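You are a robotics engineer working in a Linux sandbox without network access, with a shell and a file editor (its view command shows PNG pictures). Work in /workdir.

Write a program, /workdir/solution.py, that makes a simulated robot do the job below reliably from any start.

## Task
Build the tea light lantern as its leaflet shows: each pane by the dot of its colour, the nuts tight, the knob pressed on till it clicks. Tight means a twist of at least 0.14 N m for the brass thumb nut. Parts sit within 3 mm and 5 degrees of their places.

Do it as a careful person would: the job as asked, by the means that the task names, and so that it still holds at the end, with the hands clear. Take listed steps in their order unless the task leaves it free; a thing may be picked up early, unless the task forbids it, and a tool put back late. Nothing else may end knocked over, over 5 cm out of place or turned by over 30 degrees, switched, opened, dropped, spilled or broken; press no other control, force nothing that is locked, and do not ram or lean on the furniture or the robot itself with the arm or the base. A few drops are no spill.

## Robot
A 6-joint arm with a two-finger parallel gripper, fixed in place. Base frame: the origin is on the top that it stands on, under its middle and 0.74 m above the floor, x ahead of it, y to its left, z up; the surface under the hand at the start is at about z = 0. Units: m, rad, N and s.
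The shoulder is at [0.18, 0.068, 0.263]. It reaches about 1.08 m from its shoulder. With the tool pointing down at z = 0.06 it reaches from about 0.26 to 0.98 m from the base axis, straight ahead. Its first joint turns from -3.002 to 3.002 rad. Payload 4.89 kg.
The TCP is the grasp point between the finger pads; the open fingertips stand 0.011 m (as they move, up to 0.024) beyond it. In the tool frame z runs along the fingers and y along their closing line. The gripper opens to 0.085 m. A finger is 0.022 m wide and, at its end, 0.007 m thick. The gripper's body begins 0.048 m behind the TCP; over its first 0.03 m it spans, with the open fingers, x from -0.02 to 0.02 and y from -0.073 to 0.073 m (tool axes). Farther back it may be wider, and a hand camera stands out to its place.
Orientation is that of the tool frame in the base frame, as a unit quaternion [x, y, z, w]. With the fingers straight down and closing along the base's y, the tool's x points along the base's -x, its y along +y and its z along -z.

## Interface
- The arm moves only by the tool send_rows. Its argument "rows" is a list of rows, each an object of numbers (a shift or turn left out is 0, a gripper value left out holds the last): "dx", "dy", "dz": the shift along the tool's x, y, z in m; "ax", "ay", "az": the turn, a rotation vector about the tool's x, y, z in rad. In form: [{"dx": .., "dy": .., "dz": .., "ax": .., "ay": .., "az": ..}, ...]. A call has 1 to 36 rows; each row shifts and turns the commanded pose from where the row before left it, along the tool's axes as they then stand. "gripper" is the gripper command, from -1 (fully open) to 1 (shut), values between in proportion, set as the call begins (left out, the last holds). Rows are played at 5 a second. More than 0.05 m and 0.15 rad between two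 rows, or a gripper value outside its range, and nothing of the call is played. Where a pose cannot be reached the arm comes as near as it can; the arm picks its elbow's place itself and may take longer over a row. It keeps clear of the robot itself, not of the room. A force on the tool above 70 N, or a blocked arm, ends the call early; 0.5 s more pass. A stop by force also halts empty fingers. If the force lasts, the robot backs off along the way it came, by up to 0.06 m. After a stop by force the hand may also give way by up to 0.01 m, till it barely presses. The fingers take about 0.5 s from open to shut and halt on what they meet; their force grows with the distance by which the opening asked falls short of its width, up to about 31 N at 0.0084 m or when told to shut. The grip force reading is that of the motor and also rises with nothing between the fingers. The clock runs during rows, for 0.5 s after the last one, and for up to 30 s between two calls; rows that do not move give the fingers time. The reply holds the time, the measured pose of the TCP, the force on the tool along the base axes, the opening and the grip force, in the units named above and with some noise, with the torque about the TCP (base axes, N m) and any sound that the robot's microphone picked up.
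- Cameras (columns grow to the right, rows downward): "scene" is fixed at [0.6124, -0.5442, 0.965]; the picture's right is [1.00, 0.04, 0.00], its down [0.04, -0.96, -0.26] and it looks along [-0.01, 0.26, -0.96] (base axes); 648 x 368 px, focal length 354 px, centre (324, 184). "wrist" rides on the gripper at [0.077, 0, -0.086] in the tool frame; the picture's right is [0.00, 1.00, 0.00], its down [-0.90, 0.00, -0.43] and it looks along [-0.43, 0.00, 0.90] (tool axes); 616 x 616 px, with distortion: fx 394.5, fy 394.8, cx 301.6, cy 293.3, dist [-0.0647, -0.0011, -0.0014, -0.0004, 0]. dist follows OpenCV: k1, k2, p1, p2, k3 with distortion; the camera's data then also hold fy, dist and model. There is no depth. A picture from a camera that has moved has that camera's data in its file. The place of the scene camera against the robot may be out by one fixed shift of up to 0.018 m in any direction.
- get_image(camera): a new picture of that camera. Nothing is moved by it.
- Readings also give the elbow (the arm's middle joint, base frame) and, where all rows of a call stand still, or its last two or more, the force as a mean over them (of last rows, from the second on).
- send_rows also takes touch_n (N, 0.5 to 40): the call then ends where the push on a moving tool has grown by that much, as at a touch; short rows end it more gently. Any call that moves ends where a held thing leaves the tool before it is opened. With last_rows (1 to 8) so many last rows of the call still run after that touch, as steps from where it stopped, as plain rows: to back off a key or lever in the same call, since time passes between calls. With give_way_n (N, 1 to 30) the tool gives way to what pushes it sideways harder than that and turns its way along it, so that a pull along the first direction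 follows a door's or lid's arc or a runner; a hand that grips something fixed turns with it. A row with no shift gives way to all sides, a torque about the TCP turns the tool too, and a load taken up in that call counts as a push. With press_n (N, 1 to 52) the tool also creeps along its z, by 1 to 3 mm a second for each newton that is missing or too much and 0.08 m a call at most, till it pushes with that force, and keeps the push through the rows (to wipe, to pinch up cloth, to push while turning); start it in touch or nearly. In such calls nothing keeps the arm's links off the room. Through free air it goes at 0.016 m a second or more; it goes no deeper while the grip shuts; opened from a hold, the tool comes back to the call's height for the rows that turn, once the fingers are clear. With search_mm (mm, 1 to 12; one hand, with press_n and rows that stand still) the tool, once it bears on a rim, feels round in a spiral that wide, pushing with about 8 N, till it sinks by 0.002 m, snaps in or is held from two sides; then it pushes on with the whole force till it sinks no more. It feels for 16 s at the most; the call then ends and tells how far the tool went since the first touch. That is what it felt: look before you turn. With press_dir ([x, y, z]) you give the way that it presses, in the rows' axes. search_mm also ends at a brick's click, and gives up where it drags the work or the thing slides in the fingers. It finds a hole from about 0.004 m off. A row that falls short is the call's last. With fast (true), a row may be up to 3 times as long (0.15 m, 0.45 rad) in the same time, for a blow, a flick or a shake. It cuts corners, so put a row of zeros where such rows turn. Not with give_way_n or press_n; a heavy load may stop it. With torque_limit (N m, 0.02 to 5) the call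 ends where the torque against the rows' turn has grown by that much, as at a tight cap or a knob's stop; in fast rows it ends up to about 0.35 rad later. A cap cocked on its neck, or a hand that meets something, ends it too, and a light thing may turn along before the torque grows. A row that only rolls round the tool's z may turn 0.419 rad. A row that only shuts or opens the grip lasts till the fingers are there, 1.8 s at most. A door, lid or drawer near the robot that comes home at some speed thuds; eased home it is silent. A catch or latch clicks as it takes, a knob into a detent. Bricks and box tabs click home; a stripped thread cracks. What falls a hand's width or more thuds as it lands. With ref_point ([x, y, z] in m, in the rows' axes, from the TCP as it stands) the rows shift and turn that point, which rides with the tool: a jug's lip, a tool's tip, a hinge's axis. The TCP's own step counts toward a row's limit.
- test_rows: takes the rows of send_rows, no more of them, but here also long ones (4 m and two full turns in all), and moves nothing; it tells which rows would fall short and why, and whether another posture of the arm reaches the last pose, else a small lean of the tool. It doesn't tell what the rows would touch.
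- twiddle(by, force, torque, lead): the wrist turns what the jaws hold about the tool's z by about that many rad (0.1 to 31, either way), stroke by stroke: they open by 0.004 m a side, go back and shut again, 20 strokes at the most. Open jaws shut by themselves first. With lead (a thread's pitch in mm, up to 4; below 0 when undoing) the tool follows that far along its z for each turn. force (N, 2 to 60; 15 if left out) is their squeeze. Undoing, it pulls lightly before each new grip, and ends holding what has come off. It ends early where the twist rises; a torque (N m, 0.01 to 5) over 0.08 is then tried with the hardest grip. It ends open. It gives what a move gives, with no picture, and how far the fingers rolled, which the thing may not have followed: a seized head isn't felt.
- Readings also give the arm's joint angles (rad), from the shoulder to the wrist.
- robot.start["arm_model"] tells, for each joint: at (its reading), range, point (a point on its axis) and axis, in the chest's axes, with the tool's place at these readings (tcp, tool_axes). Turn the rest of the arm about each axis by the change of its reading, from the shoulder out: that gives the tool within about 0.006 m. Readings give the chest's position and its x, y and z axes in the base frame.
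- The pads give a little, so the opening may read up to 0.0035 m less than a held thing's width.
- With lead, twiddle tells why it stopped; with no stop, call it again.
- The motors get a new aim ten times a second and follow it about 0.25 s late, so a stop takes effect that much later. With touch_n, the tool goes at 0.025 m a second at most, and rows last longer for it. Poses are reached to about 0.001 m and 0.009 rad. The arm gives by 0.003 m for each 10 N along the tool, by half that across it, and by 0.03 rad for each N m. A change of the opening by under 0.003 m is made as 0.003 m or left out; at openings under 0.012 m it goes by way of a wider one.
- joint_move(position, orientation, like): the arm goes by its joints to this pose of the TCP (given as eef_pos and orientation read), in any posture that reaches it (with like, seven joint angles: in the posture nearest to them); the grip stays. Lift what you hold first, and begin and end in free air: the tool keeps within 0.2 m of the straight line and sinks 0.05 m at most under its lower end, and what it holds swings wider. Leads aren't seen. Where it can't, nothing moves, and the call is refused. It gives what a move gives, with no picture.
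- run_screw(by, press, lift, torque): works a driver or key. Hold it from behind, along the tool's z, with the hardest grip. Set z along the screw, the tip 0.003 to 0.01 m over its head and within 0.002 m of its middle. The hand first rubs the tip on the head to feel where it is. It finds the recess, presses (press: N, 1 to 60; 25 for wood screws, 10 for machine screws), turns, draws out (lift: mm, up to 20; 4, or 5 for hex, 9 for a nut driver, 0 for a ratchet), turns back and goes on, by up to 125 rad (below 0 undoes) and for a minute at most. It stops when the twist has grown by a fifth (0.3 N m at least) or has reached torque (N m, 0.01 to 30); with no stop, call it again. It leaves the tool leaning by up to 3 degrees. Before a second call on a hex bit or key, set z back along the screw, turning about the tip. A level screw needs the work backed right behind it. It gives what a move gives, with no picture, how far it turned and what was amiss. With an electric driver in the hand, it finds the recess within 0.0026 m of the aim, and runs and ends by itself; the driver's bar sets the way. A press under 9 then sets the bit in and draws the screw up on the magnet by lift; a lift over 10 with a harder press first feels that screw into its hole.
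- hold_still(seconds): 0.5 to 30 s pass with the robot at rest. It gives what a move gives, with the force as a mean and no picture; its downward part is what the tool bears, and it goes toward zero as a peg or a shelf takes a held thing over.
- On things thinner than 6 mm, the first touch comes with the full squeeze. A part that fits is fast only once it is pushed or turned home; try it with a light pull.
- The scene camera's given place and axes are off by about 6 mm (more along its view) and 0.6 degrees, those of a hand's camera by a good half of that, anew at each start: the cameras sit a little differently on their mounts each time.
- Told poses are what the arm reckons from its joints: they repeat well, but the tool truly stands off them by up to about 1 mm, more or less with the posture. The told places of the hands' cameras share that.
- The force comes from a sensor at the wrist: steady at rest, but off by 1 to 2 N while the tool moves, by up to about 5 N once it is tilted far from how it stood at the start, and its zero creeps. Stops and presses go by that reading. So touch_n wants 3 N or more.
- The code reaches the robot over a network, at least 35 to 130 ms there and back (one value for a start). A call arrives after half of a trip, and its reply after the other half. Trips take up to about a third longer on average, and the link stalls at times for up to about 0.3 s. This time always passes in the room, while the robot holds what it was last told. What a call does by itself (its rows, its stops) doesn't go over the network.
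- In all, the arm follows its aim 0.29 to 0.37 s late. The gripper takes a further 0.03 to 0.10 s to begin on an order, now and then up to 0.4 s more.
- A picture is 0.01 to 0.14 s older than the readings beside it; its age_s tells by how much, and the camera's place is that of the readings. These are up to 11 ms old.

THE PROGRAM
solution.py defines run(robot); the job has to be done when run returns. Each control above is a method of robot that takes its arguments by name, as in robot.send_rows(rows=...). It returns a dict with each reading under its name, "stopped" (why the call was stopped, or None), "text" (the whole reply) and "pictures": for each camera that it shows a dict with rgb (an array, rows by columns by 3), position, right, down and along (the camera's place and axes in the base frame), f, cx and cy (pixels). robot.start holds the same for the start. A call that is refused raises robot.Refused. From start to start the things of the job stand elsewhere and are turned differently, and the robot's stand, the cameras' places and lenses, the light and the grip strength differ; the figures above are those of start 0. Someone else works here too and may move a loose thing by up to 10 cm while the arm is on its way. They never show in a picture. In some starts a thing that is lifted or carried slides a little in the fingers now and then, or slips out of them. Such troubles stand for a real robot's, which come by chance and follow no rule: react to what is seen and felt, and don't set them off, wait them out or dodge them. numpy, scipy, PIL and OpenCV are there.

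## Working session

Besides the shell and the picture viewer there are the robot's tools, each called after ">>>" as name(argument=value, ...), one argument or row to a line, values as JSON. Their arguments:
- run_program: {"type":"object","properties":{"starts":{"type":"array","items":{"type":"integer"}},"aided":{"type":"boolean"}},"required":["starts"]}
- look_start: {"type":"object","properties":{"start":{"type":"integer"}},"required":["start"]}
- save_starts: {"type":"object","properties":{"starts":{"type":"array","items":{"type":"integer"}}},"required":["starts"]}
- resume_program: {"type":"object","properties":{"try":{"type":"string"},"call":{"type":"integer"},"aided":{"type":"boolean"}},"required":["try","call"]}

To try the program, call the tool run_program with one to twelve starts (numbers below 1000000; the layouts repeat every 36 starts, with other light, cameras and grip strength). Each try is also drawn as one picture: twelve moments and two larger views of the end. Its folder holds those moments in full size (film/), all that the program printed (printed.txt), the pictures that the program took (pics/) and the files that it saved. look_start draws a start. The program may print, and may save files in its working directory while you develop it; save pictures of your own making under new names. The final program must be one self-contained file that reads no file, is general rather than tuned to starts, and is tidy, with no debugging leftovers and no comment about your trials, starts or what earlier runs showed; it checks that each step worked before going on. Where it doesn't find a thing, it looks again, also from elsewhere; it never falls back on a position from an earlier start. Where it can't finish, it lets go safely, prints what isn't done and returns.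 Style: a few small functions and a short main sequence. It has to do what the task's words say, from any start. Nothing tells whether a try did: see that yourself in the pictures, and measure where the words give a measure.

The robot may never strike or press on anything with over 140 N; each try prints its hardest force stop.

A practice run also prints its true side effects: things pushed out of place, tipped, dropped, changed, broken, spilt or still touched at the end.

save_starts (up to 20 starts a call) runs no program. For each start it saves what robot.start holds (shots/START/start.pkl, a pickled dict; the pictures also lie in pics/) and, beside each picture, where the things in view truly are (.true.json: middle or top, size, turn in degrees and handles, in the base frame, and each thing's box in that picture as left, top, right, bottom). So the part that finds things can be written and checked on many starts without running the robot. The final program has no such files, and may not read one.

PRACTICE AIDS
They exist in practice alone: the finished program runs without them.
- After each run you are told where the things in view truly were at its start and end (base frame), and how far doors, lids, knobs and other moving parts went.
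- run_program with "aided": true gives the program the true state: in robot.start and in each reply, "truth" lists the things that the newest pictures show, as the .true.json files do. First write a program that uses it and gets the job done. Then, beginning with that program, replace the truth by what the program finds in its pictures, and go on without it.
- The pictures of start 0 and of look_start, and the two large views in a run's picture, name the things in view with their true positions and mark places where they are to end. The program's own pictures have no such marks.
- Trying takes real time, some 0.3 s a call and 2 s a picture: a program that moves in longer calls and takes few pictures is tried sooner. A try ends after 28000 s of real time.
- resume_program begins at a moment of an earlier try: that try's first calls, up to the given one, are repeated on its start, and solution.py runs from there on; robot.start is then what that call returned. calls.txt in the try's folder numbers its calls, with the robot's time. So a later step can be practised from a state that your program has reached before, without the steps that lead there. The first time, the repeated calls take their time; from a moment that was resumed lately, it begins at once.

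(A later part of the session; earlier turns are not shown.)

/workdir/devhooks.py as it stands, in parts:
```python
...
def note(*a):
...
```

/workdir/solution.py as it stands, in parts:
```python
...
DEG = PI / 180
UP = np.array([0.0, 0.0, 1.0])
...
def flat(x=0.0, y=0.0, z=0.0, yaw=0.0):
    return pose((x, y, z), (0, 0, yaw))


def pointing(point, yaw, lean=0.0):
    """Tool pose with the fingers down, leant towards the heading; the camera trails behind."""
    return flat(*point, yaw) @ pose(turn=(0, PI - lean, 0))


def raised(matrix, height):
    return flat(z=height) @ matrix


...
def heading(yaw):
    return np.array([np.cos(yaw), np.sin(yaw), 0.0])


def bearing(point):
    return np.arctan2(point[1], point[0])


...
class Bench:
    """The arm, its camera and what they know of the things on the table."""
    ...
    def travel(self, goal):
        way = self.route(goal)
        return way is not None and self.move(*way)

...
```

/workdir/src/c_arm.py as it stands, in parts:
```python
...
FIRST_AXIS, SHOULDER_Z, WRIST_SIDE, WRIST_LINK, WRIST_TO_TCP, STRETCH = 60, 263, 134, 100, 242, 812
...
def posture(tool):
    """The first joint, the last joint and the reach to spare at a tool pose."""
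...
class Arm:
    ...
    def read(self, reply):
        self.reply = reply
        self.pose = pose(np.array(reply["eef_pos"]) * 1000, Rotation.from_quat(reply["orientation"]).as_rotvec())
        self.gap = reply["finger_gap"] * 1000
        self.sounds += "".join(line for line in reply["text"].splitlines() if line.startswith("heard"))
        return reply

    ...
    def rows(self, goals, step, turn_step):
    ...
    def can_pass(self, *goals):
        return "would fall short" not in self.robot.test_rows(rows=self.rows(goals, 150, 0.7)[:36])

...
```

```bash
cd /workdir; cat src/f_work.py src/g_main.py; cat devhooks.py src/devhooks.py 2>/dev/null
```

```text
# ---------------------------------------------------------------- choosing grasps and places

# For each shape: its width between the pads, the height of the fingertips on it, the least height of their corners.
GRIPS = {COASTER: (56, 6.5, 1.5), HOLDER: (44, 6.5, 1.5), TEA_LIGHT: (38, 12, 8), POST: (20, 54, 50),
         **{pane: (3, 50, 46) for pane in PANES}, FRAME: (31, 1, 1), NUT: (22, 5, 1.5), COWL: (28, 24, 22),
         KNOB: (24, 8, 3)}
FRAME_WALL = 45.8
SPARE = 18


def hand_points(tool, gap):
    return apply(tool, np.vstack([*fingers(round(gap)), HAND_BODY]))


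def clearance(points, things):
    """How near the points come to any of the things."""
    gaps = [30.0]
    for thing in things:
        near = norm(points[:, :2] - thing.pose[:2, 3], axis=1) < thing.shape.radius + 30
        gaps.extend(thing.distance(points[near]))
    return min(gaps)


def doubt(points, views):
    """The share of the points behind which no picture has shown the bare table."""
    points = points[points[:, 2] < 250][::5]
    seen = colour_share(views, "table", points)[0] > 0
    return np.average(~seen, weights=np.where(points[:, 2] < 120, 3, 1))


def strain(tool):
    """Grows as a pose nears the end of the arm's range or the robot's own body."""
    first, roll, spare = posture(tool)
    wrist = norm((tool[:2, 3] - WRIST_TO_TCP * tool[:2, 2]) - (FIRST_AXIS, 0))
    return abs(roll) / 8 + max(0, 295 - wrist) / 4 + max(0, -1.88 - first) * 40 + max(0, 10 - spare) / 5


def grasps(thing):
    """Tool poses that would hold a standing thing, each with its lean."""
    shape = thing.shape
    width, tips, corners = GRIPS[shape]
    yaws = np.arange(0, 2 * PI, PI if shape in PANES else PI / 2 if shape.period else PI / 12)
    asides = (FRAME_WALL, -FRAME_WALL) if shape is FRAME else (0,)
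    for lean, yaw, aside in itertools.product(np.arange(-48, 49, 6) * DEG, yaws, asides):
        behind = -np.clip(lean * 25, -14, 14) if shape in PANES else 0
        height = max(tips, corners + 11 * abs(np.sin(lean)))
        yield thing.pose @ flat(yaw=yaw) @ pointing((behind, aside, height), 0, lean) @ flat(z=-fingertip(width)), lean


def placings(bench, shape, hold, seat):
    """The turns in which a thing held like this can be set on its seat, and how far over it the hand must stop."""
    found = []
    first = 0 if shape.period else -yaw_of(inv(hold))
    for yaw in first + np.arange(0, 2 * PI, shape.period or PI / 4):
        tool = bench.lantern.pose @ seat @ flat(yaw=yaw) @ inv(hold)
        if not (reachable(tool) and reachable(raised(tool, 140 - seat[2, 3]))):
            continue
        if shape is NUT and tilt_of(tool) < PI - 3 * DEG:
            continue
        for drop in range(0, 26, 5) if shape in PANES else (0,):
            room = clearance(hand_points(raised(tool, drop), GRIPS[shape][0] + 8), [bench.lantern])
            if room > 1.2:
                found.append((max(0, 5 - room) + strain(tool) + drop / 5, yaw, drop))
                break
    return [(seat @ flat(yaw=yaw), drop) for _, yaw, drop in sorted(found)]


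def plan_grasp(bench, thing, seat):
    """The best grasp that the arm can get to, and the way to the pose from which to look first."""
    opening = GRIPS[thing.shape][0] + SPARE
    others, ranked = bench.things(but=thing), []
    for tool, lean in grasps(thing):
        if reachable(tool) and reachable(raised(tool, bench.lantern.shape.top() + HEADROOM + 5)):
            points = hand_points(tool, opening)
            room = clearance(points, others)
            if room > 1:
                cost = abs(lean) * 12 + 4 * doubt(points, bench.overview) + max(0, 12 - room) / 5 + strain(tool)
                ranked.append((cost, len(ranked), tool))
    ranked = [(cost + 6 * (not placings(bench, thing.shape, inv(tool) @ thing.pose, seat)), index, tool)
              for cost, index, tool in sorted(ranked)[:24]]
    for cost, _, tool in sorted(ranked):
        way = bench.route(raised(tool, 80))
        if way and bench.arm.can_pass(*way, tool):
            note("grasp", thing.shape.name, tool[:3, 3], "cost", cost, "posture", np.array(posture(tool)), "lean", (PI - tilt_of(tool)) / DEG, "way", len(way))  # dev
            return tool, way
    raise Trouble(f"the {thing.shape.name} is out of reach")


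def free_places(bench):
    """Poses on the bare table at which the held thing can be put down and taken up again; the best comes first."""
    thing, found = bench.held, []
    others = bench.things(but=thing)
    middle = bearing(bench.lantern.pose[:2, 3])
    for distance, yaw in itertools.product(range(400, 740, 25), middle + np.arange(-0.8, 0.8, 0.05)):
        spot = heading(yaw) * distance
        patch = spot + np.c_[np.vstack([circle((thing.shape.radius + 25) * k, count=16) for k in (0.2, 0.6, 1)]),
                             np.zeros(48)]
        if colour_share(bench.overview, "table", patch)[0].min() < 0.3 or clearance(patch + UP * 5, others) < 10:
            continue
        place = flat(*spot, yaw + PI - yaw_of(inv(bench.hold)))
        points = hand_points(place @ inv(bench.hold), GRIPS[thing.shape][0] + SPARE)
        cost = (norm(spot - thing.pose[:3, 3]) / 300 + 8 * doubt(points, bench.overview)
                - clearance(points, others) / 10 + strain(place @ inv(bench.hold)))
        found.append((cost, len(found), place))
    return [place for _, _, place in sorted(found)]


# ---------------------------------------------------------------- handling

def pick(bench, thing, seat):
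    """Takes a loose thing, after a look from above and another with the fingers round it."""
    arm, shape, planned = bench.arm, thing.shape, thing.pose
    width, tips, _ = GRIPS[shape]
    tool, way = plan_grasp(bench, thing, seat)
    if not bench.move(*way, gripper=-1.0):
        raise Trouble(f"the way to the {shape.name} was blocked")
    views = []
    for aside in (45, -45) if shape in PANES else (0,):
        if aside:
            bench.move(way[-1] @ flat(y=aside, z=-15))
        views.append(bench.look())
    if not bench.recognise(views, thing, 8):
        raise Trouble(f"the {shape.name} has gone from its place")
    if abs(yaw_of(inv(planned) @ thing.pose)) > 0.3:
        return pick(bench, thing, seat)
    tool = thing.pose @ inv(planned) @ tool
    arm.grip(width + SPARE)
    bench.move(raised(tool, 80))
    arrived = bench.move(raised(tool, shape.height - tips + 8), step=5, touch_n=6)
    arm.settle()
    if not (arrived and bench.move(tool, step=4, touch_n=6)):
        raise Trouble(f"the fingers met something beside the {shape.name}")
    arm.settle()
    if shape not in PANES:
        before = thing.pose
        if not bench.recognise([bench.look()], thing, 5) or norm((thing.pose - before)[:3, 3]) > 3:
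            raise Trouble(f"the {shape.name} has gone from its place")
    arm.grip(0)
    if not -4.5 < arm.gap - width < 2 or arm.gap < width / 2:
        note("gap", arm.gap)  # dev
        arm.grip(width + SPARE)
        raise Trouble(f"the fingers did not close on the {shape.name}")
    view = bench.look()
    spread = (0, 2, 0, 0.05, 0, 0.05) if shape in PANES else (2, 2, 0, 0, 0, 0.1 * bool(shape.period))
    place = refine([view], shape, thing.pose, spread, bench.things(but=thing))
    note("  closed gap", arm.gap, "moved", (inv(view.tool) @ place - inv(view.tool) @ thing.pose)[:3, 3], match([view], shape, place, 0)[1])  # dev
    bench.held, bench.hold, bench.origin = thing, inv(view.tool) @ place, place
    bench.imprint = inv(fit_hold(view, shape, bench.hold)) @ bench.hold
    bench.move(place @ flat(z=25) @ inv(place) @ arm.aim, step=8)


def squared(shape, hold):
    """A hold as the shut pads enforce it: midway between them, with its faces flat on them."""
    closing = np.round(hold[1, :3]) if shape.period else unit(hold[1, :3] * (1, 1, 0))
    pads = flat(z=12)
    hold = pads @ pose(turn=swing(hold[:3, :3] @ closing, np.array([0, 1.0, 0]))) @ inv(pads) @ hold
    hold[1, 3] = np.sign(hold[1, 3]) * FRAME_WALL * (shape is FRAME)
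    return hold


def fit_hold(view, shape, hold):
    """Where in the fingers a picture shows a held thing."""
    axes = view.tool @ pose((0, 0, 12), (PI / 2, 0, 0))
    return inv(view.tool) @ refine([view], shape, view.tool @ hold, (1, 1, 0.5, 0.02, 0.02, 0.03), axes=axes)


def check_hold(bench, view):
    """Notices where the held thing has slid in the fingers."""
    shape = bench.held.shape
    axes = view.tool @ pose((0, 0, 12), (PI / 2, 0, 0))
    expected = view.tool @ bench.hold @ inv(bench.imprint)
    place, score = match([view], shape, expected, 10, np.arange(-12, 13, 2) * DEG, axes=axes)
    start = inv(view.tool) @ (place if score > match([view], shape, expected, 1, axes=axes)[1] + 0.06 else expected)
    hold = fit_hold(view, shape, start) @ bench.imprint
    note("  hold", (hold - bench.hold)[:3, 3], turn_of(hold @ inv(bench.hold)) / DEG, score, match([view], shape, expected, 1, axes=axes)[1], "gap", bench.arm.gap)  # dev
    show(view, shape, view.tool @ hold)  # dev
    if norm((hold - bench.hold)[:3, 3]) > 2.5:
        note("  SLID")  # dev
        bench.hold = hold
    bench.held.pose = view.tool @ bench.hold


def line_up(bench, goal):
    """Brings the held thing's foot exactly to a pose."""
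    arm = bench.arm
    bench.move(goal @ inv(bench.hold), step=15)
    for _ in range(5):
        miss = (goal - arm.pose @ bench.hold)[:3, 3]
        if abs(miss[:2]).max() < 0.58:
            break
        bench.move(pose(np.round(miss) * (1, 1, 0)) @ arm.aim)
    note("  miss", miss, _)  # dev


def foot_height(bench):
    return (bench.arm.pose @ bench.hold)[2, 3] - bench.lantern.pose[2, 3]


def lower(bench, height, step, force):
    """Lowers the held thing's foot to a height; tells whether it got there without touching."""
    depth = foot_height(bench) - height
    arrived = depth < 0.5 or bench.move(raised(bench.arm.aim, -depth), step=step, touch_n=force)
    note("  lower", height, arrived, "foot", (inv(bench.lantern.pose) @ bench.arm.pose @ bench.hold)[:3, 3], np.array(bench.arm.reply["ft_force"]))  # dev
    return arrived


def sink(bench, entry, floor):
    """Feels the held thing in past an entry and down onto a floor; tells whether it rests there."""
    if lower(bench, max(entry - 4, floor + 1), 1, 4) and lower(bench, floor + 6, 3.5, 6):
        lower(bench, floor - 6, 1, 6)
    if floor + 1.5 < foot_height(bench) < max(entry - 3, floor + 4):
        lower(bench, floor - 6, 1, 10)
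    return abs(foot_height(bench) - floor) < 2.3


def sight(bench):
    view = bench.look()
    check_hold(bench, view)
    bench.locate_lantern(view)


def insert(bench, seat, entry, drop):
    """Sets the held thing on its seat, feeling round in a spiral where it catches on the rim."""
    over = raised(seat, entry + 5 - seat[2, 3])
    high = raised(seat, bench.lantern.shape.top() + HEADROOM - seat[2, 3])
    if not bench.travel(bench.lantern.pose @ high @ inv(bench.hold)):
        raise Trouble("the way to the lantern was blocked")
    sight(bench)
    bench.move(bench.lantern.pose @ high @ inv(bench.hold))
    if not bench.move(bench.lantern.pose @ raised(over, 3) @ inv(bench.hold), step=5, touch_n=6):
        raise Trouble(f"the {bench.held.shape.name} met something over the lantern")
    for attempt, offset in enumerate([(0, 0), *circle(1.2, count=6), *circle(2.4, count=10)]):
        if attempt % 4 == 0:
            sight(bench)
        line_up(bench, flat(*offset) @ bench.lantern.pose @ over)
        if drop and lower(bench, entry - 4, 1, 4) and lower(bench, seat[2, 3] + drop, 3.5, 6):
            return
        if not drop and sink(bench, entry, seat[2, 3]):
            return
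        bench.move(raised(bench.arm.aim, entry + 5 - foot_height(bench)), step=8)
    raise Trouble(f"the {bench.held.shape.name} would not go into its place")


def release(bench):
    """Opens the fingers a little and draws them up, clear of the thing."""
    thing, bench.held = bench.held, None
    thing.pose = bench.arm.pose @ bench.hold
    bench.arm.grip(GRIPS[thing.shape][0] + 8)
    bench.move(raised(bench.arm.aim, 10), raised(bench.arm.aim, 70))
    bench.arm.grip(FULL_GAP)


def set_down(bench):
    """Puts the held thing on the bare table, or a pane back into its rack."""
    thing = bench.held
    thing.pose = bench.arm.pose @ bench.hold
    for place in [bench.origin] if thing.shape in PANES else free_places(bench)[:12] + [bench.origin]:
        if bench.travel(raised(place, 30) @ inv(bench.hold)):
            note("set down", thing.shape.name, place[:3, 3])  # dev
            line_up(bench, raised(place, 20))
            lower(bench, place[2, 3] + 6, 3, 5)
            lower(bench, place[2, 3] - 8, 1, 5)
            release(bench)
            thing.pose = flat(*thing.pose[:2, 3], place[2, 3], yaw_of(thing.pose))
            return
    raise Trouble(f"there is no place to put the {thing.shape.name} down")


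def press_on(bench, seat, shape, forces):
    """Presses on a part's top with the shut fingers, harder each time until it clicks; gives its height then."""
    arm = bench.arm
    top = bench.lantern.pose @ raised(seat, shape.height + fingertip(0))
    tools = [pointing(top[:3, 3], yaw_of(top) + yaw) for yaw in np.arange(0, 2 * PI, PI)]
    tool = min(tools, key=strain)
    arm.grip(0)
    if not bench.travel(raised(tool, 35)):
        raise Trouble(f"the way to the {shape.name} was blocked")
    arm.settle()
    bench.move(raised(tool, -5), step=1.5, touch_n=4)
    for force in forces:
        if "snap" not in arm.sounds:
            arm.act(bench.robot.send_rows(rows=[{"dz": 0.0}] * 8, press_n=force))
            note("  press", force, arm.pose[2, 3] - tool[2, 3], arm.reply["ft_force"], arm.sounds)  # dev
    height = arm.pose[2, 3] - tool[2, 3]
    bench.move(raised(arm.aim, 70))
    arm.grip(FULL_GAP)
    return height


def screw_down(bench):
    """Turns the held nut down its rod until it is tight."""
    rolled = 0
    for _ in range(6):
        reply = bench.arm.act(bench.robot.twiddle(by=DEV_BY, force=15, torque=0.2, lead=1))
        rolled += reply["fingers rolled"]
        note("  twiddle", rolled, foot_height(bench), reply["stopped"], bench.arm.sounds)  # dev
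        if DEV_BY < 20: return True  # dev
        if reply["stopped"] and "torque asked" in reply["stopped"]:
            return foot_height(bench) < NUT_SEAT + 2.5
    return False


# ---------------------------------------------------------------- the job

NUT_SEAT = 105


def leaflet(dots):
    """The steps in their order: the part, its seat on the base and the height at which it begins to go in."""
    return [(COASTER, flat(z=17), 20), (HOLDER, flat(z=25.5), 30), (TEA_LIGHT, flat(z=27.5), 39),
            *[(POST, flat(x, y, 17, k * PI / 2), ROD_TOP) for k, (x, y) in enumerate(CORNERS)],
            *[(pane, flat(yaw=dots[pane.colour] * PI / 2) @ flat(ROD, 0, 20.5, PI / 2), 95) for pane in PANES],
            (FRAME, flat(z=95), ROD_TOP),
            *[(NUT, flat(*CORNERS[k], 111), ROD_TOP) for k in (0, 2, 1, 3)],
            (COWL, flat(z=98), 105), (KNOB, flat(z=141.5), 148)]


def get_bearings(bench):
    """Finds the base, starting where the scene camera looks, and then the loose parts."""
    scene = camera_pose(bench.robot.start["pictures"]["scene"])
    guess = bearing(scene[:3, 3] - scene[:3, 2] * scene[2, 3] / scene[2, 2])
    for attempts_left in (2, 1, 0):
        bench.lantern.pose = bench.find_base(guess)
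        try:
            bench.study_base()
            break
        except Trouble:
            if not attempts_left:
                raise
    bench.survey()


def take(bench, shape, seat):
    """Gets a part into the fingers so that it can be set on its seat; gives the seat's turn and the last drop."""
    for _ in range(3):
        if not bench.held:
            thing = bench.find(shape)
            bench.focus = thing.middle()
            pick(bench, thing, seat)
        for turned_seat, drop in placings(bench, shape, bench.hold, seat):
            if bench.route(bench.lantern.pose @ raised(turned_seat, 0) @ inv(bench.hold)):
                return turned_seat, drop
        set_down(bench)
    raise Trouble(f"no grasp of the {shape.name} suits its place")


def fit_part(bench, shape, seat, entry):
    """One step of the leaflet."""
    seat, drop = take(bench, shape, seat)
    note("  seat", seat[:3, 3], yaw_of(seat) / DEG, "drop", drop)  # dev
    thing = bench.held
    bench.arm.sounds = ""
    insert(bench, seat, entry, drop)
    done = True
    if shape is NUT:
        done, seat = screw_down(bench), raised(seat, NUT_SEAT - seat[2, 3])
    release(bench)
    bench.loose.remove(thing)
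    if shape is KNOB:
        press_on(bench, seat, shape, (12, 22, 32, 42, 50))
        done = "snap" in bench.arm.sounds
    if drop:
        done = press_on(bench, seat, shape, (4,)) < 3
    view = bench.look()
    place, score = match([view], shape, bench.lantern.pose @ seat, 2, others=bench.things())
    note("  left", done, (inv(bench.lantern.pose @ seat) @ place)[:3, 3], score)  # dev
    show(view, shape, place)  # dev
    if not done:
        raise Trouble(f"the {shape.name} is not home")
    bench.lantern.shape.add(shape, seat)


def carry_out(bench, step):
    """Does a step; after any trouble it looks at the place again and has another go."""
    for attempts_left in range(5, -1, -1):
        try:
            return fit_part(bench, *step)
        except Trouble as trouble:
            note("TROUBLE", trouble)  # dev
            dev_trouble(bench, trouble)  # dev
            if not attempts_left:
                raise
            if not bench.held:
                bench.review(bench.arm.pose[:3, 3])


def withdraw(bench):
    if bench.held:
        set_down(bench)
    bench.move(raised(bench.arm.aim, max(30, 260 - bench.arm.aim[2, 3])))


def run(robot):
    bench = Bench(robot)
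    dev_begin(bench)  # dev
    try:
        if not bench.dots:  # dev
            get_bearings(bench)
        checkpoint(bench)  # dev
        for step in leaflet(bench.dots)[len(bench.lantern.shape.parts):DEV_STOP]:
            carry_out(bench, step)
            checkpoint(bench)  # dev
        print("The lantern is built.")
    except (Trouble, robot.Refused) as trouble:
        print(f"Not done: {trouble}.")
    withdraw(bench)


import pickle as _pk, time as _time, os as _os, glob as _glob
DEV_BY=4; DEV_STOP=99; DEV_RESUME=None
_log=[None]; _t0=_time.time(); _shown=[]; _bench=[None]; _count=[0]; _truth={}
def note(*a):
    if _log[0] is None: _log[0]=open('log.txt','w')
    def f(x):
        if isinstance(x,np.ndarray): return '['+' '.join('%.2f'%v if abs(v)<10 else '%.1f'%v for v in x.ravel())+']'
        if isinstance(x,(float,np.floating)): return '%.2f'%x
        if isinstance(x,(tuple,list)): return '('+' '.join(f(y) for y in x)+')'
        return str(x)[:90]
    t=_bench[0].arm.reply['t'] if _bench[0] else 0
    print('%4.0f'%t,*map(f,a),file=_log[0],flush=True)
def snap(bench,v,reply):
    _bench[0]=bench; _count[0]+=1; v.number=_count[0]; tr=reply.get('truth')
    v.meta=dict(tool=v.tool,seat=bench.seat,gap=bench.arm.gap,wood=bench.wood,held=bench.held and bench.held.shape.name,hold=bench.hold,t=bench.arm.reply['t'],
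        things=[(t.shape.name,t.pose) for t in bench.loose],lantern=bench.lantern.pose,parts=[(t.shape.name,t.pose) for t in bench.lantern.shape.parts],truth=tr)
    _pk.dump(v.meta,open('view%03d.pkl'%_count[0],'wb'))
    if tr and bench.held:
        c=[t for t in (tr['things'] if isinstance(tr,dict) else tr) if bench.held.shape.name in t['name'] and (bench.held.shape is not TEA_LIGHT or 'white' in t['name'])]
        if c:
            m=apply(v.tool@bench.hold,UP*(14 if bench.held.shape is TEA_LIGHT else bench.held.shape.height/2)); t=min(c,key=lambda t:norm(np.array(t['centre'])*1000-m))
            note('    v%d truth-est (tool axes)'%v.number,v.tool[:3,:3].T@(np.array(t['centre'])*1000-m),'tilt',t['tilt'])
def show(view,shape,place,others=()):
    p=view.project(apply(place,view.edges(shape,place,others)[0])); q=view.project(apply(place,shape.edges[:,:3]))
    c=(q.min(0)+q.max(0))/2; h=int(min(308,max(q.max(0)-q.min(0))/2+25)); lo=np.clip(c-h,0,616-2*h).astype(int); z=300/(2*h)
    im=cv2.resize(view.rgb[lo[1]:lo[1]+2*h,lo[0]:lo[0]+2*h,::-1],(300,300),interpolation=cv2.INTER_CUBIC if z>1 else cv2.INTER_AREA)
    for r in (p-lo+.5)*z-.5: cv2.circle(im,tuple(np.round(r*16).astype(int).tolist()),10,(255,255,0),-1,cv2.LINE_AA,4)
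    cv2.putText(im,'%s v%d t%.0f'%(shape.name,view.number,_bench[0].arm.reply['t']),(3,14),0,.45,(0,255,0),1)
    _shown.append(1); cv2.imwrite('show%03d.jpg'%len(_shown),im)
_SH={s.name:s for s in [BASE,*KIT]}
def checkpoint(bench):
    bench.robot.hold_still(seconds=0.5); n=len(bench.lantern.shape.parts)
    d=dict(seat=bench.seat,told_seat=bench.told_seat,wood=bench.wood,dots=bench.dots,base=bench.lantern.pose,aim=bench.arm.aim,pose=bench.arm.pose,t=bench.arm.reply['t'],
        loose=[(t.shape.name,t.pose) for t in bench.loose],built=[(t.shape.name,t.pose) for t in bench.lantern.shape.parts],
        overview=[getattr(v,'source',(None,v.number)) for v in bench.overview])
    _pk.dump(d,open('cp_%02d.pkl'%n,'wb')); note('CHECKPOINT',n,'real',_time.time()-_t0)
def dev_begin(b):
    _bench[0]=b; t=b.robot.start['t']
    if t<1: return
    best=[(abs(d['t']+.6-t)+norm(d['pose'][:3,3]-b.arm.pose[:3,3]),f,d) for f in _glob.glob('/workdir/runs/*/cp_[0-9][0-9].pkl') for d in [_pk.load(open(f,'rb'))]]
    e,path,d=min(best,key=lambda x:x[0]); note('RESUME',path,e); here=_os.path.dirname(path)
    b.arm.aim=d['aim']; b.seat,b.told_seat,b.wood,b.dots=d['seat'],d['told_seat'],d['wood'],d['dots']; b.lantern.pose=d['base']
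    b.loose=[Thing(_SH[n],p) for n,p in d['loose']]
    for n,p in d['built']: b.lantern.shape.add(_SH[n],p)
    for src,k in d['overview']:
        v=load_views(src or here,[k])[0]; v.source=(src or here,k); b.overview.append(v)
def dev_trouble(b,trouble):
    if 'slipped' in str(trouble): note(b.arm.reply['text'].replace('\n',' | ')[-89:])
def load_views(d,which=None):
    import json
    fs=[f for f in sorted(_glob.glob(d+'/pics/*_wrist.png'),key=lambda f:int(f.split('/')[-1].split('_')[0]))]; ps=sorted(_glob.glob(d+'/view*.pkl')); fs=fs[len(fs)-len(ps):]; out=[]
    last=_pk.load(open(ps[-1],'rb'))
    for k,(f,p) in enumerate(zip(fs,ps),1):
        if which is not None and k not in which: continue
        P=json.load(open(f[:-4]+'.json')); P['rgb']=cv2.imread(f)[:,:,::-1].copy(); m=_pk.load(open(p,'rb'))
        v=View(P,m['tool'],last['seat'],m['gap'],last['wood']); v.number=k; v.meta=m; v.things=[Thing(_SH[n],q) for n,q in m['things']]
        if 'lantern' in m:
            v.lantern=Thing(Lantern(),m['lantern'])
            for n,q in m['parts']: v.lantern.shape.add(_SH[n],q)
        out.append(v)
    return out
```

View /workdir/start0/pics/000_scene.png

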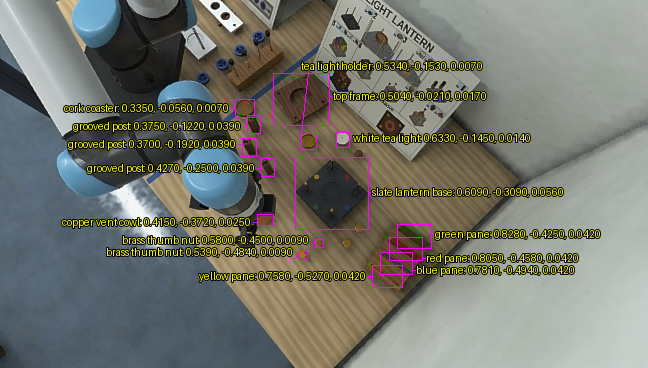

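```bash
cd /workdir; cat t2.py; ls runs | tail -8; cat runs/017*/printed.txt | head -30; cat dev.py; cat shows.py
```

```text
def run(robot):
    b=Bench(robot); _bench[0]=b; b.lantern.pose=flat(536,-245)
    b.travel(pointing(heading(-0.66)*480+UP*200,-0.66)); base=b.arm.aim
    for x,y in ((174,-135),(140,-100),(170,-20),(100,-200)):
        bd=bearing((x-60,y))
        for lean in (-30,-42,-54,-66):
            row=[]
            for dy in (-60,-30,0,30,60):
                tool=pointing((x,y,10),bd+dy*DEG,lean*DEG)@flat(z=-22); res=''
                for way in ([raised(tool,140),tool],[tool@flat(z=-150),tool]):
                    t=robot.test_rows(rows=b.arm.rows(way,150,0.7)[:36])['text'] if False else robot.test_rows(rows=b.arm.rows(way,150,0.7)[:36])
                    ok='would fall short' not in t; res+='Y' if ok else 'n'
                    if not ok and dy==0 and lean in(-42,-54): print(x,y,lean,len(b.arm.rows(way,150,0.7)),t[:260].replace('\n',' '))
                f,r,s=posture(tool); wr=norm((tool[:2,3]-WRIST_TO_TCP*tool[:2,2])-(FIRST_AXIS,0))
                row.append('%s w%.0f r%.1f'%(res,wr,r))
            note(x,y,lean,' | '.join(row)[:89])
013_start0
014_start0
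015_start0
016_start15
016_start2
016_start33
016_start5
017_start2
Traceback (most recent call last):
  File "solution.py", line 1363, in run
    if not ok and dy==0 and lean in(-42,-54): print(x,y,lean,len(b.arm.rows(way,150,0.7)),t[:260].replace('\n',' '))
                                                                                          ~^^^^^^
KeyError: slice(None, 260, None)
"""offline helpers"""
import glob,json,pickle,time,os,sys
_src=''.join(open(f).read() for f in sorted(glob.glob('/workdir/src/*.py')))
exec(compile(_src+open('/workdir/devhooks.py').read(),'sol','exec'))
np.set_printoptions(precision=2,suppress=True,linewidth=200)
CAM=np.eye(4); CAM[:3,:3]=np.c_[(0,1,0),(-0.9026,0,-0.4305),(-0.4305,0,0.9026)]; CAM[:3,3]=(76,0.8,-86.9)
def pic(f):
    P=json.load(open(f[:-4]+'.json')); P['rgb']=cv2.imread(f)[:,:,::-1].copy(); return P
def mkview(P,gap=85,mount=np.eye(4),wood=WOOD):
    return View(P,camera_pose(P)@inv(CAM),CAM@mount,gap,wood)
def truth(k):
    out={}
    for c in ('scene','wrist'):
        for t in json.load(open(f'/workdir/shots/{k%36}/pics/000_{c}.true.json'))['things']:
            out[(t['name'],tuple(t['centre']))]=t
    res=[]
    for t in out.values():
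        n=t['name']; S=[s for s in [BASE,COASTER,HOLDER,TEA_LIGHT,POST,FRAME,NUT,COWL,KNOB]+PANES if s.name in n]
        if not S: continue
        res.append(Thing(S[0],flat(t['centre'][0]*1000,t['centre'][1]*1000,t['foot_top_z'][0]*1000,t['yaw']*DEG)))
    return res
def overlay(v,things,z=2,box=None,others=True,size=None):
    pts=[v.project(apply(t.pose,v.edges(t.shape,t.pose,[o for o in things if o is not t] if others else [])[0])) for t in things]
    p=np.vstack(pts) if pts else np.zeros((0,2))
    lo,hi=(np.array([0,0]),np.array([616,616]))
    if box is not None:
        q=v.project(apply(box.pose,box.shape.edges[:,:3])); c=(q.min(0)+q.max(0))/2; h=int(min(308,max(q.max(0)-q.min(0))/2+12))
        lo=np.clip(c-h,0,616-2*h).astype(int); hi=lo+2*h
    if size: z=size/(hi[0]-lo[0])
    im=v.rgb[:,:,::-1].copy()
    cs,_=cv2.findContours(v.open,cv2.RETR_LIST,cv2.CHAIN_APPROX_NONE); cv2.drawContours(im,cs,-1,(0,0,255),1)
    s=int(round((hi[0]-lo[0])*z)); im=cv2.resize(im[lo[1]:hi[1],lo[0]:hi[0]],(s,s),interpolation=cv2.INTER_CUBIC if z>1 else cv2.INTER_AREA)
    for q in (p-lo+.5)*z-.5: cv2.circle(im,tuple(np.round(q*16).astype(int).tolist()),14,(255,255,0),-1,cv2.LINE_AA,4)
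    return im
def sheet(ims,cols,out='/workdir/v/a.png'):
    ims=list(ims)
    while len(ims)%cols: ims.append(ims[0]*0)
    cv2.imwrite(out,np.vstack([np.hstack(ims[i:i+cols]) for i in range(0,len(ims),cols)]))
STARTS=[2,4,7,9,13,14,15,17,19,32,33]
def wrists(k): return [pic(f) for f in sorted(glob.glob(f'/workdir/runs/009_start{k}/pics/*wrist.png'))[-12:]]
import sys,glob,cv2,numpy as np
d=sys.argv[1]; fs=sorted(glob.glob(d+'/show*.jpg'))
if len(sys.argv)>2: fs=eval('fs[%s]'%sys.argv[2])
ims=[cv2.imread(f) for f in fs]; cols=min(len(ims),int(sys.argv[3]) if len(sys.argv)>3 else 6)
while len(ims)%cols: ims.append(ims[0]*0)
cv2.imwrite('/workdir/v/a.png',np.vstack([np.hstack(ims[i:i+cols]) for i in range(0,len(ims),cols)]))
```

```bash
cd /workdir; python - <<'E'
import re
p='src/c_arm.py'; s=open(p).read()
s=s.replace('''self.robot.test_rows(rows=self.rows(goals, 150, 0.7)[:36])''','''self.robot.test_rows(rows=self.rows(goals, 150, 0.7)[:36])["text"]''')
open(p,'w').write(s)
E
cat > t2.py <<'E'
def run(robot):
    b=Bench(robot); _bench[0]=b; b.lantern.pose=flat(536,-245)
    print(robot.test_rows(rows=[{'dz':-0.05}]))
    print(robot.test_rows(rows=[{'dx':-0.9}]))
    b.travel(pointing(heading(-0.66)*480+UP*200,-0.66)); base=b.arm.aim
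    for x,y in ((174,-135),(140,-100),(170,-20),(100,-200),(250,-100)):
        bd=bearing((x-60,y))
        for lean in (-18,-30,-42,-54,-66):
            row=[]
            for dy in (-60,-30,0,30,60):
                tool=pointing((x,y,10),bd+dy*DEG,lean*DEG)@flat(z=-22); res=''
                for way in ([raised(tool,140),tool],[tool@flat(z=-150),tool]):
                    t=robot.test_rows(rows=b.arm.rows(way,150,0.7)[:36])['text']
                    ok='would fall short' not in t; res+='Y' if ok else 'n'
                    if not ok and dy==0 and lean in(-42,-54) and x==174: print(x,y,lean,len(b.arm.rows(way,150,0.7)),t[:360].replace('\n',' '))
                f,r,s=posture(tool); wr=norm((tool[:2,3]-WRIST_TO_TCP*tool[:2,2])-(FIRST_AXIS,0))
                row.append('%s w%.0f r%.1f'%(res,wr,r))
            note(x,y,lean,' | '.join(row)[:89])
E
cat src/*.py devhooks.py t2.py > solution.py
```

```text
(no output)
```

>>> run_program(
  starts=[2],
)

```text
start 2: the program ran to its end; ended at 38 s after 254 calls; force stops 0; side effects: none; picture: runs/018_start2/film.png
truly, at the start (base frame, m): slate lantern base middle [0.536, -0.245, 0.056], turned -62.0 degrees; cork coaster middle [0.363, -0.054, 0.007], turned -99.0 degrees; tea light holder middle [0.217, -0.093, 0.007], turned -139.0 degrees; white tea light middle [0.634, -0.097, 0.014], turned -34.0 degrees; grooved post middle [0.427, -0.382, 0.039], turned -165.0 degrees; grooved post middle [0.274, -0.166, 0.039], turned 93.0 degrees; grooved post middle [0.308, -0.097, 0.039], turned 130.0 degrees; grooved post middle [0.538, -0.077, 0.039], turned -16.0 degrees; red pane middle [0.783, -0.397, 0.042], turned -35.0 degrees; yellow pane middle [0.735, -0.465, 0.042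], turned -35.0 degrees; green pane middle [0.807, -0.364, 0.042], turned -35.0 degrees; blue pane middle [0.758, -0.433, 0.042], turned -35.0 degrees; top frame middle [0.476, 0.023, 0.017], turned -52.0 degrees; copper vent cowl middle [0.69, -0.172, 0.025], turned -118.0 degrees; brass thumb nut middle [0.683, -0.505, 0.009], turned 154.0 degrees; brass thumb nut middle [0.647, -0.341, 0.009], turned 45.0 degrees
truly, at the end (base frame, m): slate lantern base middle [0.536, -0.245, 0.056], turned -62.0 degrees; cork coaster middle [0.363, -0.054, 0.007], turned -99.0 degrees; tea light holder middle [0.217, -0.093, 0.007], turned -139.0 degrees; white tea light middle [0.634, -0.097, 0.014], turned -34.0 degrees; grooved post middle [0.427, -0.382, 0.039], turned -165.0 degrees; grooved post middle [0.274, -0.166, 0.039], turned 93.0 degrees; grooved post middle [0.308, -0.097, 0.039], turned 130.0 degrees; grooved post middle [0.538, -0.077, 0.039], turned -16.0 degrees; red pane middle [0.783, -0.397, 0.042], turned -35.0 degrees; yellow pane middle [0.735, -0.465, 0.042], turned -35.0 degrees; blue pane middle [0.758, -0.433, 0.042], turned -35.0 degrees; top frame middle [0.476, 0.023, 0.017], turned -52.0 degrees; copper vent cowl middle [0.69, -0.172, 0.025], turned -118.0 degrees; brass thumb nut middle [0.683, -0.505, 0.009], turned 154.0 degrees; brass thumb nut middle [0.647, -0.341, 0.009], turned 45.0 degrees; brass thumb nut middle [0.63, -0.397, 0.009], turned -41.0 degrees
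{'stopped': None, 'text': 'every row is in reach', 'every row is in reach': '', 'pictures': {}}
{'stopped': None, 'text': 'would fall short: row 1 (row 1: joint 3 at its end (1 is at the shoulder); short by 0.461 m and 0.0 rad; no clear posture reaches the last pose from here)', 'would fall short': 'row 1 (row 1: joint 3 at its end (1 is at the shoulder); short by 0.461 m and 0.0 rad; no clear posture reaches the last pose from here)', 'pictures': {}}
174 -135 -42 3 would fall short: row 3 (row 3: the arm would meet the robot's body; short by 0.093 m and 0.0 rad; no clear posture reaches the last pose from here; it does with the tool turned by [-0.122, 0.157, 0.175] rad about the base axes)
174 -135 -42 3 would fall short: row 3 (row 3: the arm would meet the robot's body; short by 0.026 m and 0.0 rad; no clear posture reaches the last pose from here; it does with the tool turned by [-0.122, 0.157, 0.175] rad about the base axes)
174 -135 -54 3 would fall short: row 3 (row 3: the arm would meet the robot's body; short by 0.096 m and 0.0 rad; another posture of the arm reaches the last pose)
```

```bash
cd /workdir; cat runs/018_start2/log.txt; grep -n "can_pass" src/c_arm.py; sed -n '/def can_pass/,+2p' src/c_arm.py
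```

```text
   2 174 -135 -18 nn w229 r0.1 | nn w251 r-0.2 | nn w258 r-0.5 | nn w251 r-0.9 | nn w229 r-1.3
   2 174 -135 -30 nn w268 r0.1 | nn w298 r-0.1 | nn w309 r-0.4 | YY w298 r-0.7 | nn w268 r-1.1
   2 174 -135 -42 nn w306 r0.1 | nn w341 r-0.1 | nn w353 r-0.3 | YY w341 r-0.5 | YY w306 r-0.8
   2 174 -135 -54 nn w338 r0.0 | nn w377 r-0.1 | nY w390 r-0.2 | YY w377 r-0.4 | YY w338 r-0.6
   2 174 -135 -66 nn w363 r0.0 | nY w404 r-0.0 | nY w418 r-0.1 | YY w404 r-0.2 | YY w363 r-0.4
   2 140 -100 -18 nn w183 r-0.2 | nn w203 r-0.4 | nn w210 r-0.7 | nn w203 r-1.0 | nn w183 r-1.5
   2 140 -100 -30 nn w225 r-0.1 | nn w251 r-0.3 | nn w260 r-0.5 | nn w251 r-0.7 | nn w225 r-1.1
   2 140 -100 -42 nn w265 r-0.1 | nn w295 r-0.2 | nn w305 r-0.3 | nn w295 r-0.6 | nn w265 r-0.8
   2 140 -100 -54 nn w299 r-0.0 | nn w331 r-0.1 | nn w342 r-0.2 | nY w331 r-0.4 | nY w299 r-0.6
   2 140 -100 -66 nn w325 r-0.0 | nn w358 r-0.1 | nn w369 r-0.2 | nY w358 r-0.3 | nY w325 r-0.4
   2 170 -20 -18 nn w168 r-0.3 | nn w187 r-0.5 | nn w193 r-0.7 | nn w187 r-1.1 | nn w168 r-1.5
   2 170 -20 -30 nn w211 r-0.2 | nn w236 r-0.3 | nn w244 r-0.5 | nn w236 r-0.8 | nn w211 r-1.1
   2 170 -20 -42 nn w252 r-0.1 | nn w279 r-0.2 | YY w288 r-0.4 | nY w279 r-0.6 | nn w252 r-0.8
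   2 170 -20 -54 nn w286 r-0.1 | nY w315 r-0.2 | YY w325 r-0.3 | YY w315 r-0.4 | nn w286 r-0.6
   2 170 -20 -66 nn w312 r-0.1 | nY w343 r-0.1 | YY w353 r-0.2 | YY w343 r-0.3 | nY w312 r-0.4
   2 100 -200 -18 nn w255 r0.2 | nn w278 r-0.1 | nn w286 r-0.5 | nn w278 r-0.9 | nn w255 r-1.3
   2 100 -200 -30 nn w293 r0.1 | nn w325 r-0.1 | nn w336 r-0.4 | nn w325 r-0.7 | nn w293 r-1.1
   2 100 -200 -42 nn w330 r0.1 | nn w368 r-0.1 | nY w381 r-0.3 | nn w368 r-0.5 | nn w330 r-0.8
   2 100 -200 -54 nn w362 r0.1 | nn w403 r-0.0 | nY w418 r-0.2 | nY w403 r-0.4 | nY w362 r-0.6
   2 100 -200 -66 nn w386 r0.0 | nY w430 r-0.0 | nY w445 r-0.1 | nY w430 r-0.2 | nY w386 r-0.4
   2 250 -100 -18 nn w265 r0.2 | YY w288 r-0.1 | YY w296 r-0.4 | YY w288 r-0.8 | nn w265 r-1.3
   2 250 -100 -30 YY w303 r0.2 | YY w336 r-0.1 | YY w347 r-0.3 | YY w336 r-0.7 | YY w303 r-1.1
   2 250 -100 -42 YY w339 r0.1 | YY w378 r-0.1 | YY w391 r-0.3 | YY w378 r-0.5 | YY w339 r-0.8
   2 250 -100 -54 YY w371 r0.1 | YY w414 r-0.0 | YY w428 r-0.2 | YY w414 r-0.4 | YY w371 r-0.6
   2 250 -100 -66 YY w395 r0.1 | YY w440 r-0.0 | YY w456 r-0.1 | YY w440 r-0.2 | YY w395 r-0.4
71:    def can_pass(self, *goals):
    def can_pass(self, *goals):
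        return "would fall short" not in self.robot.test_rows(rows=self.rows(goals, 150, 0.7)[:36])["text"]
```

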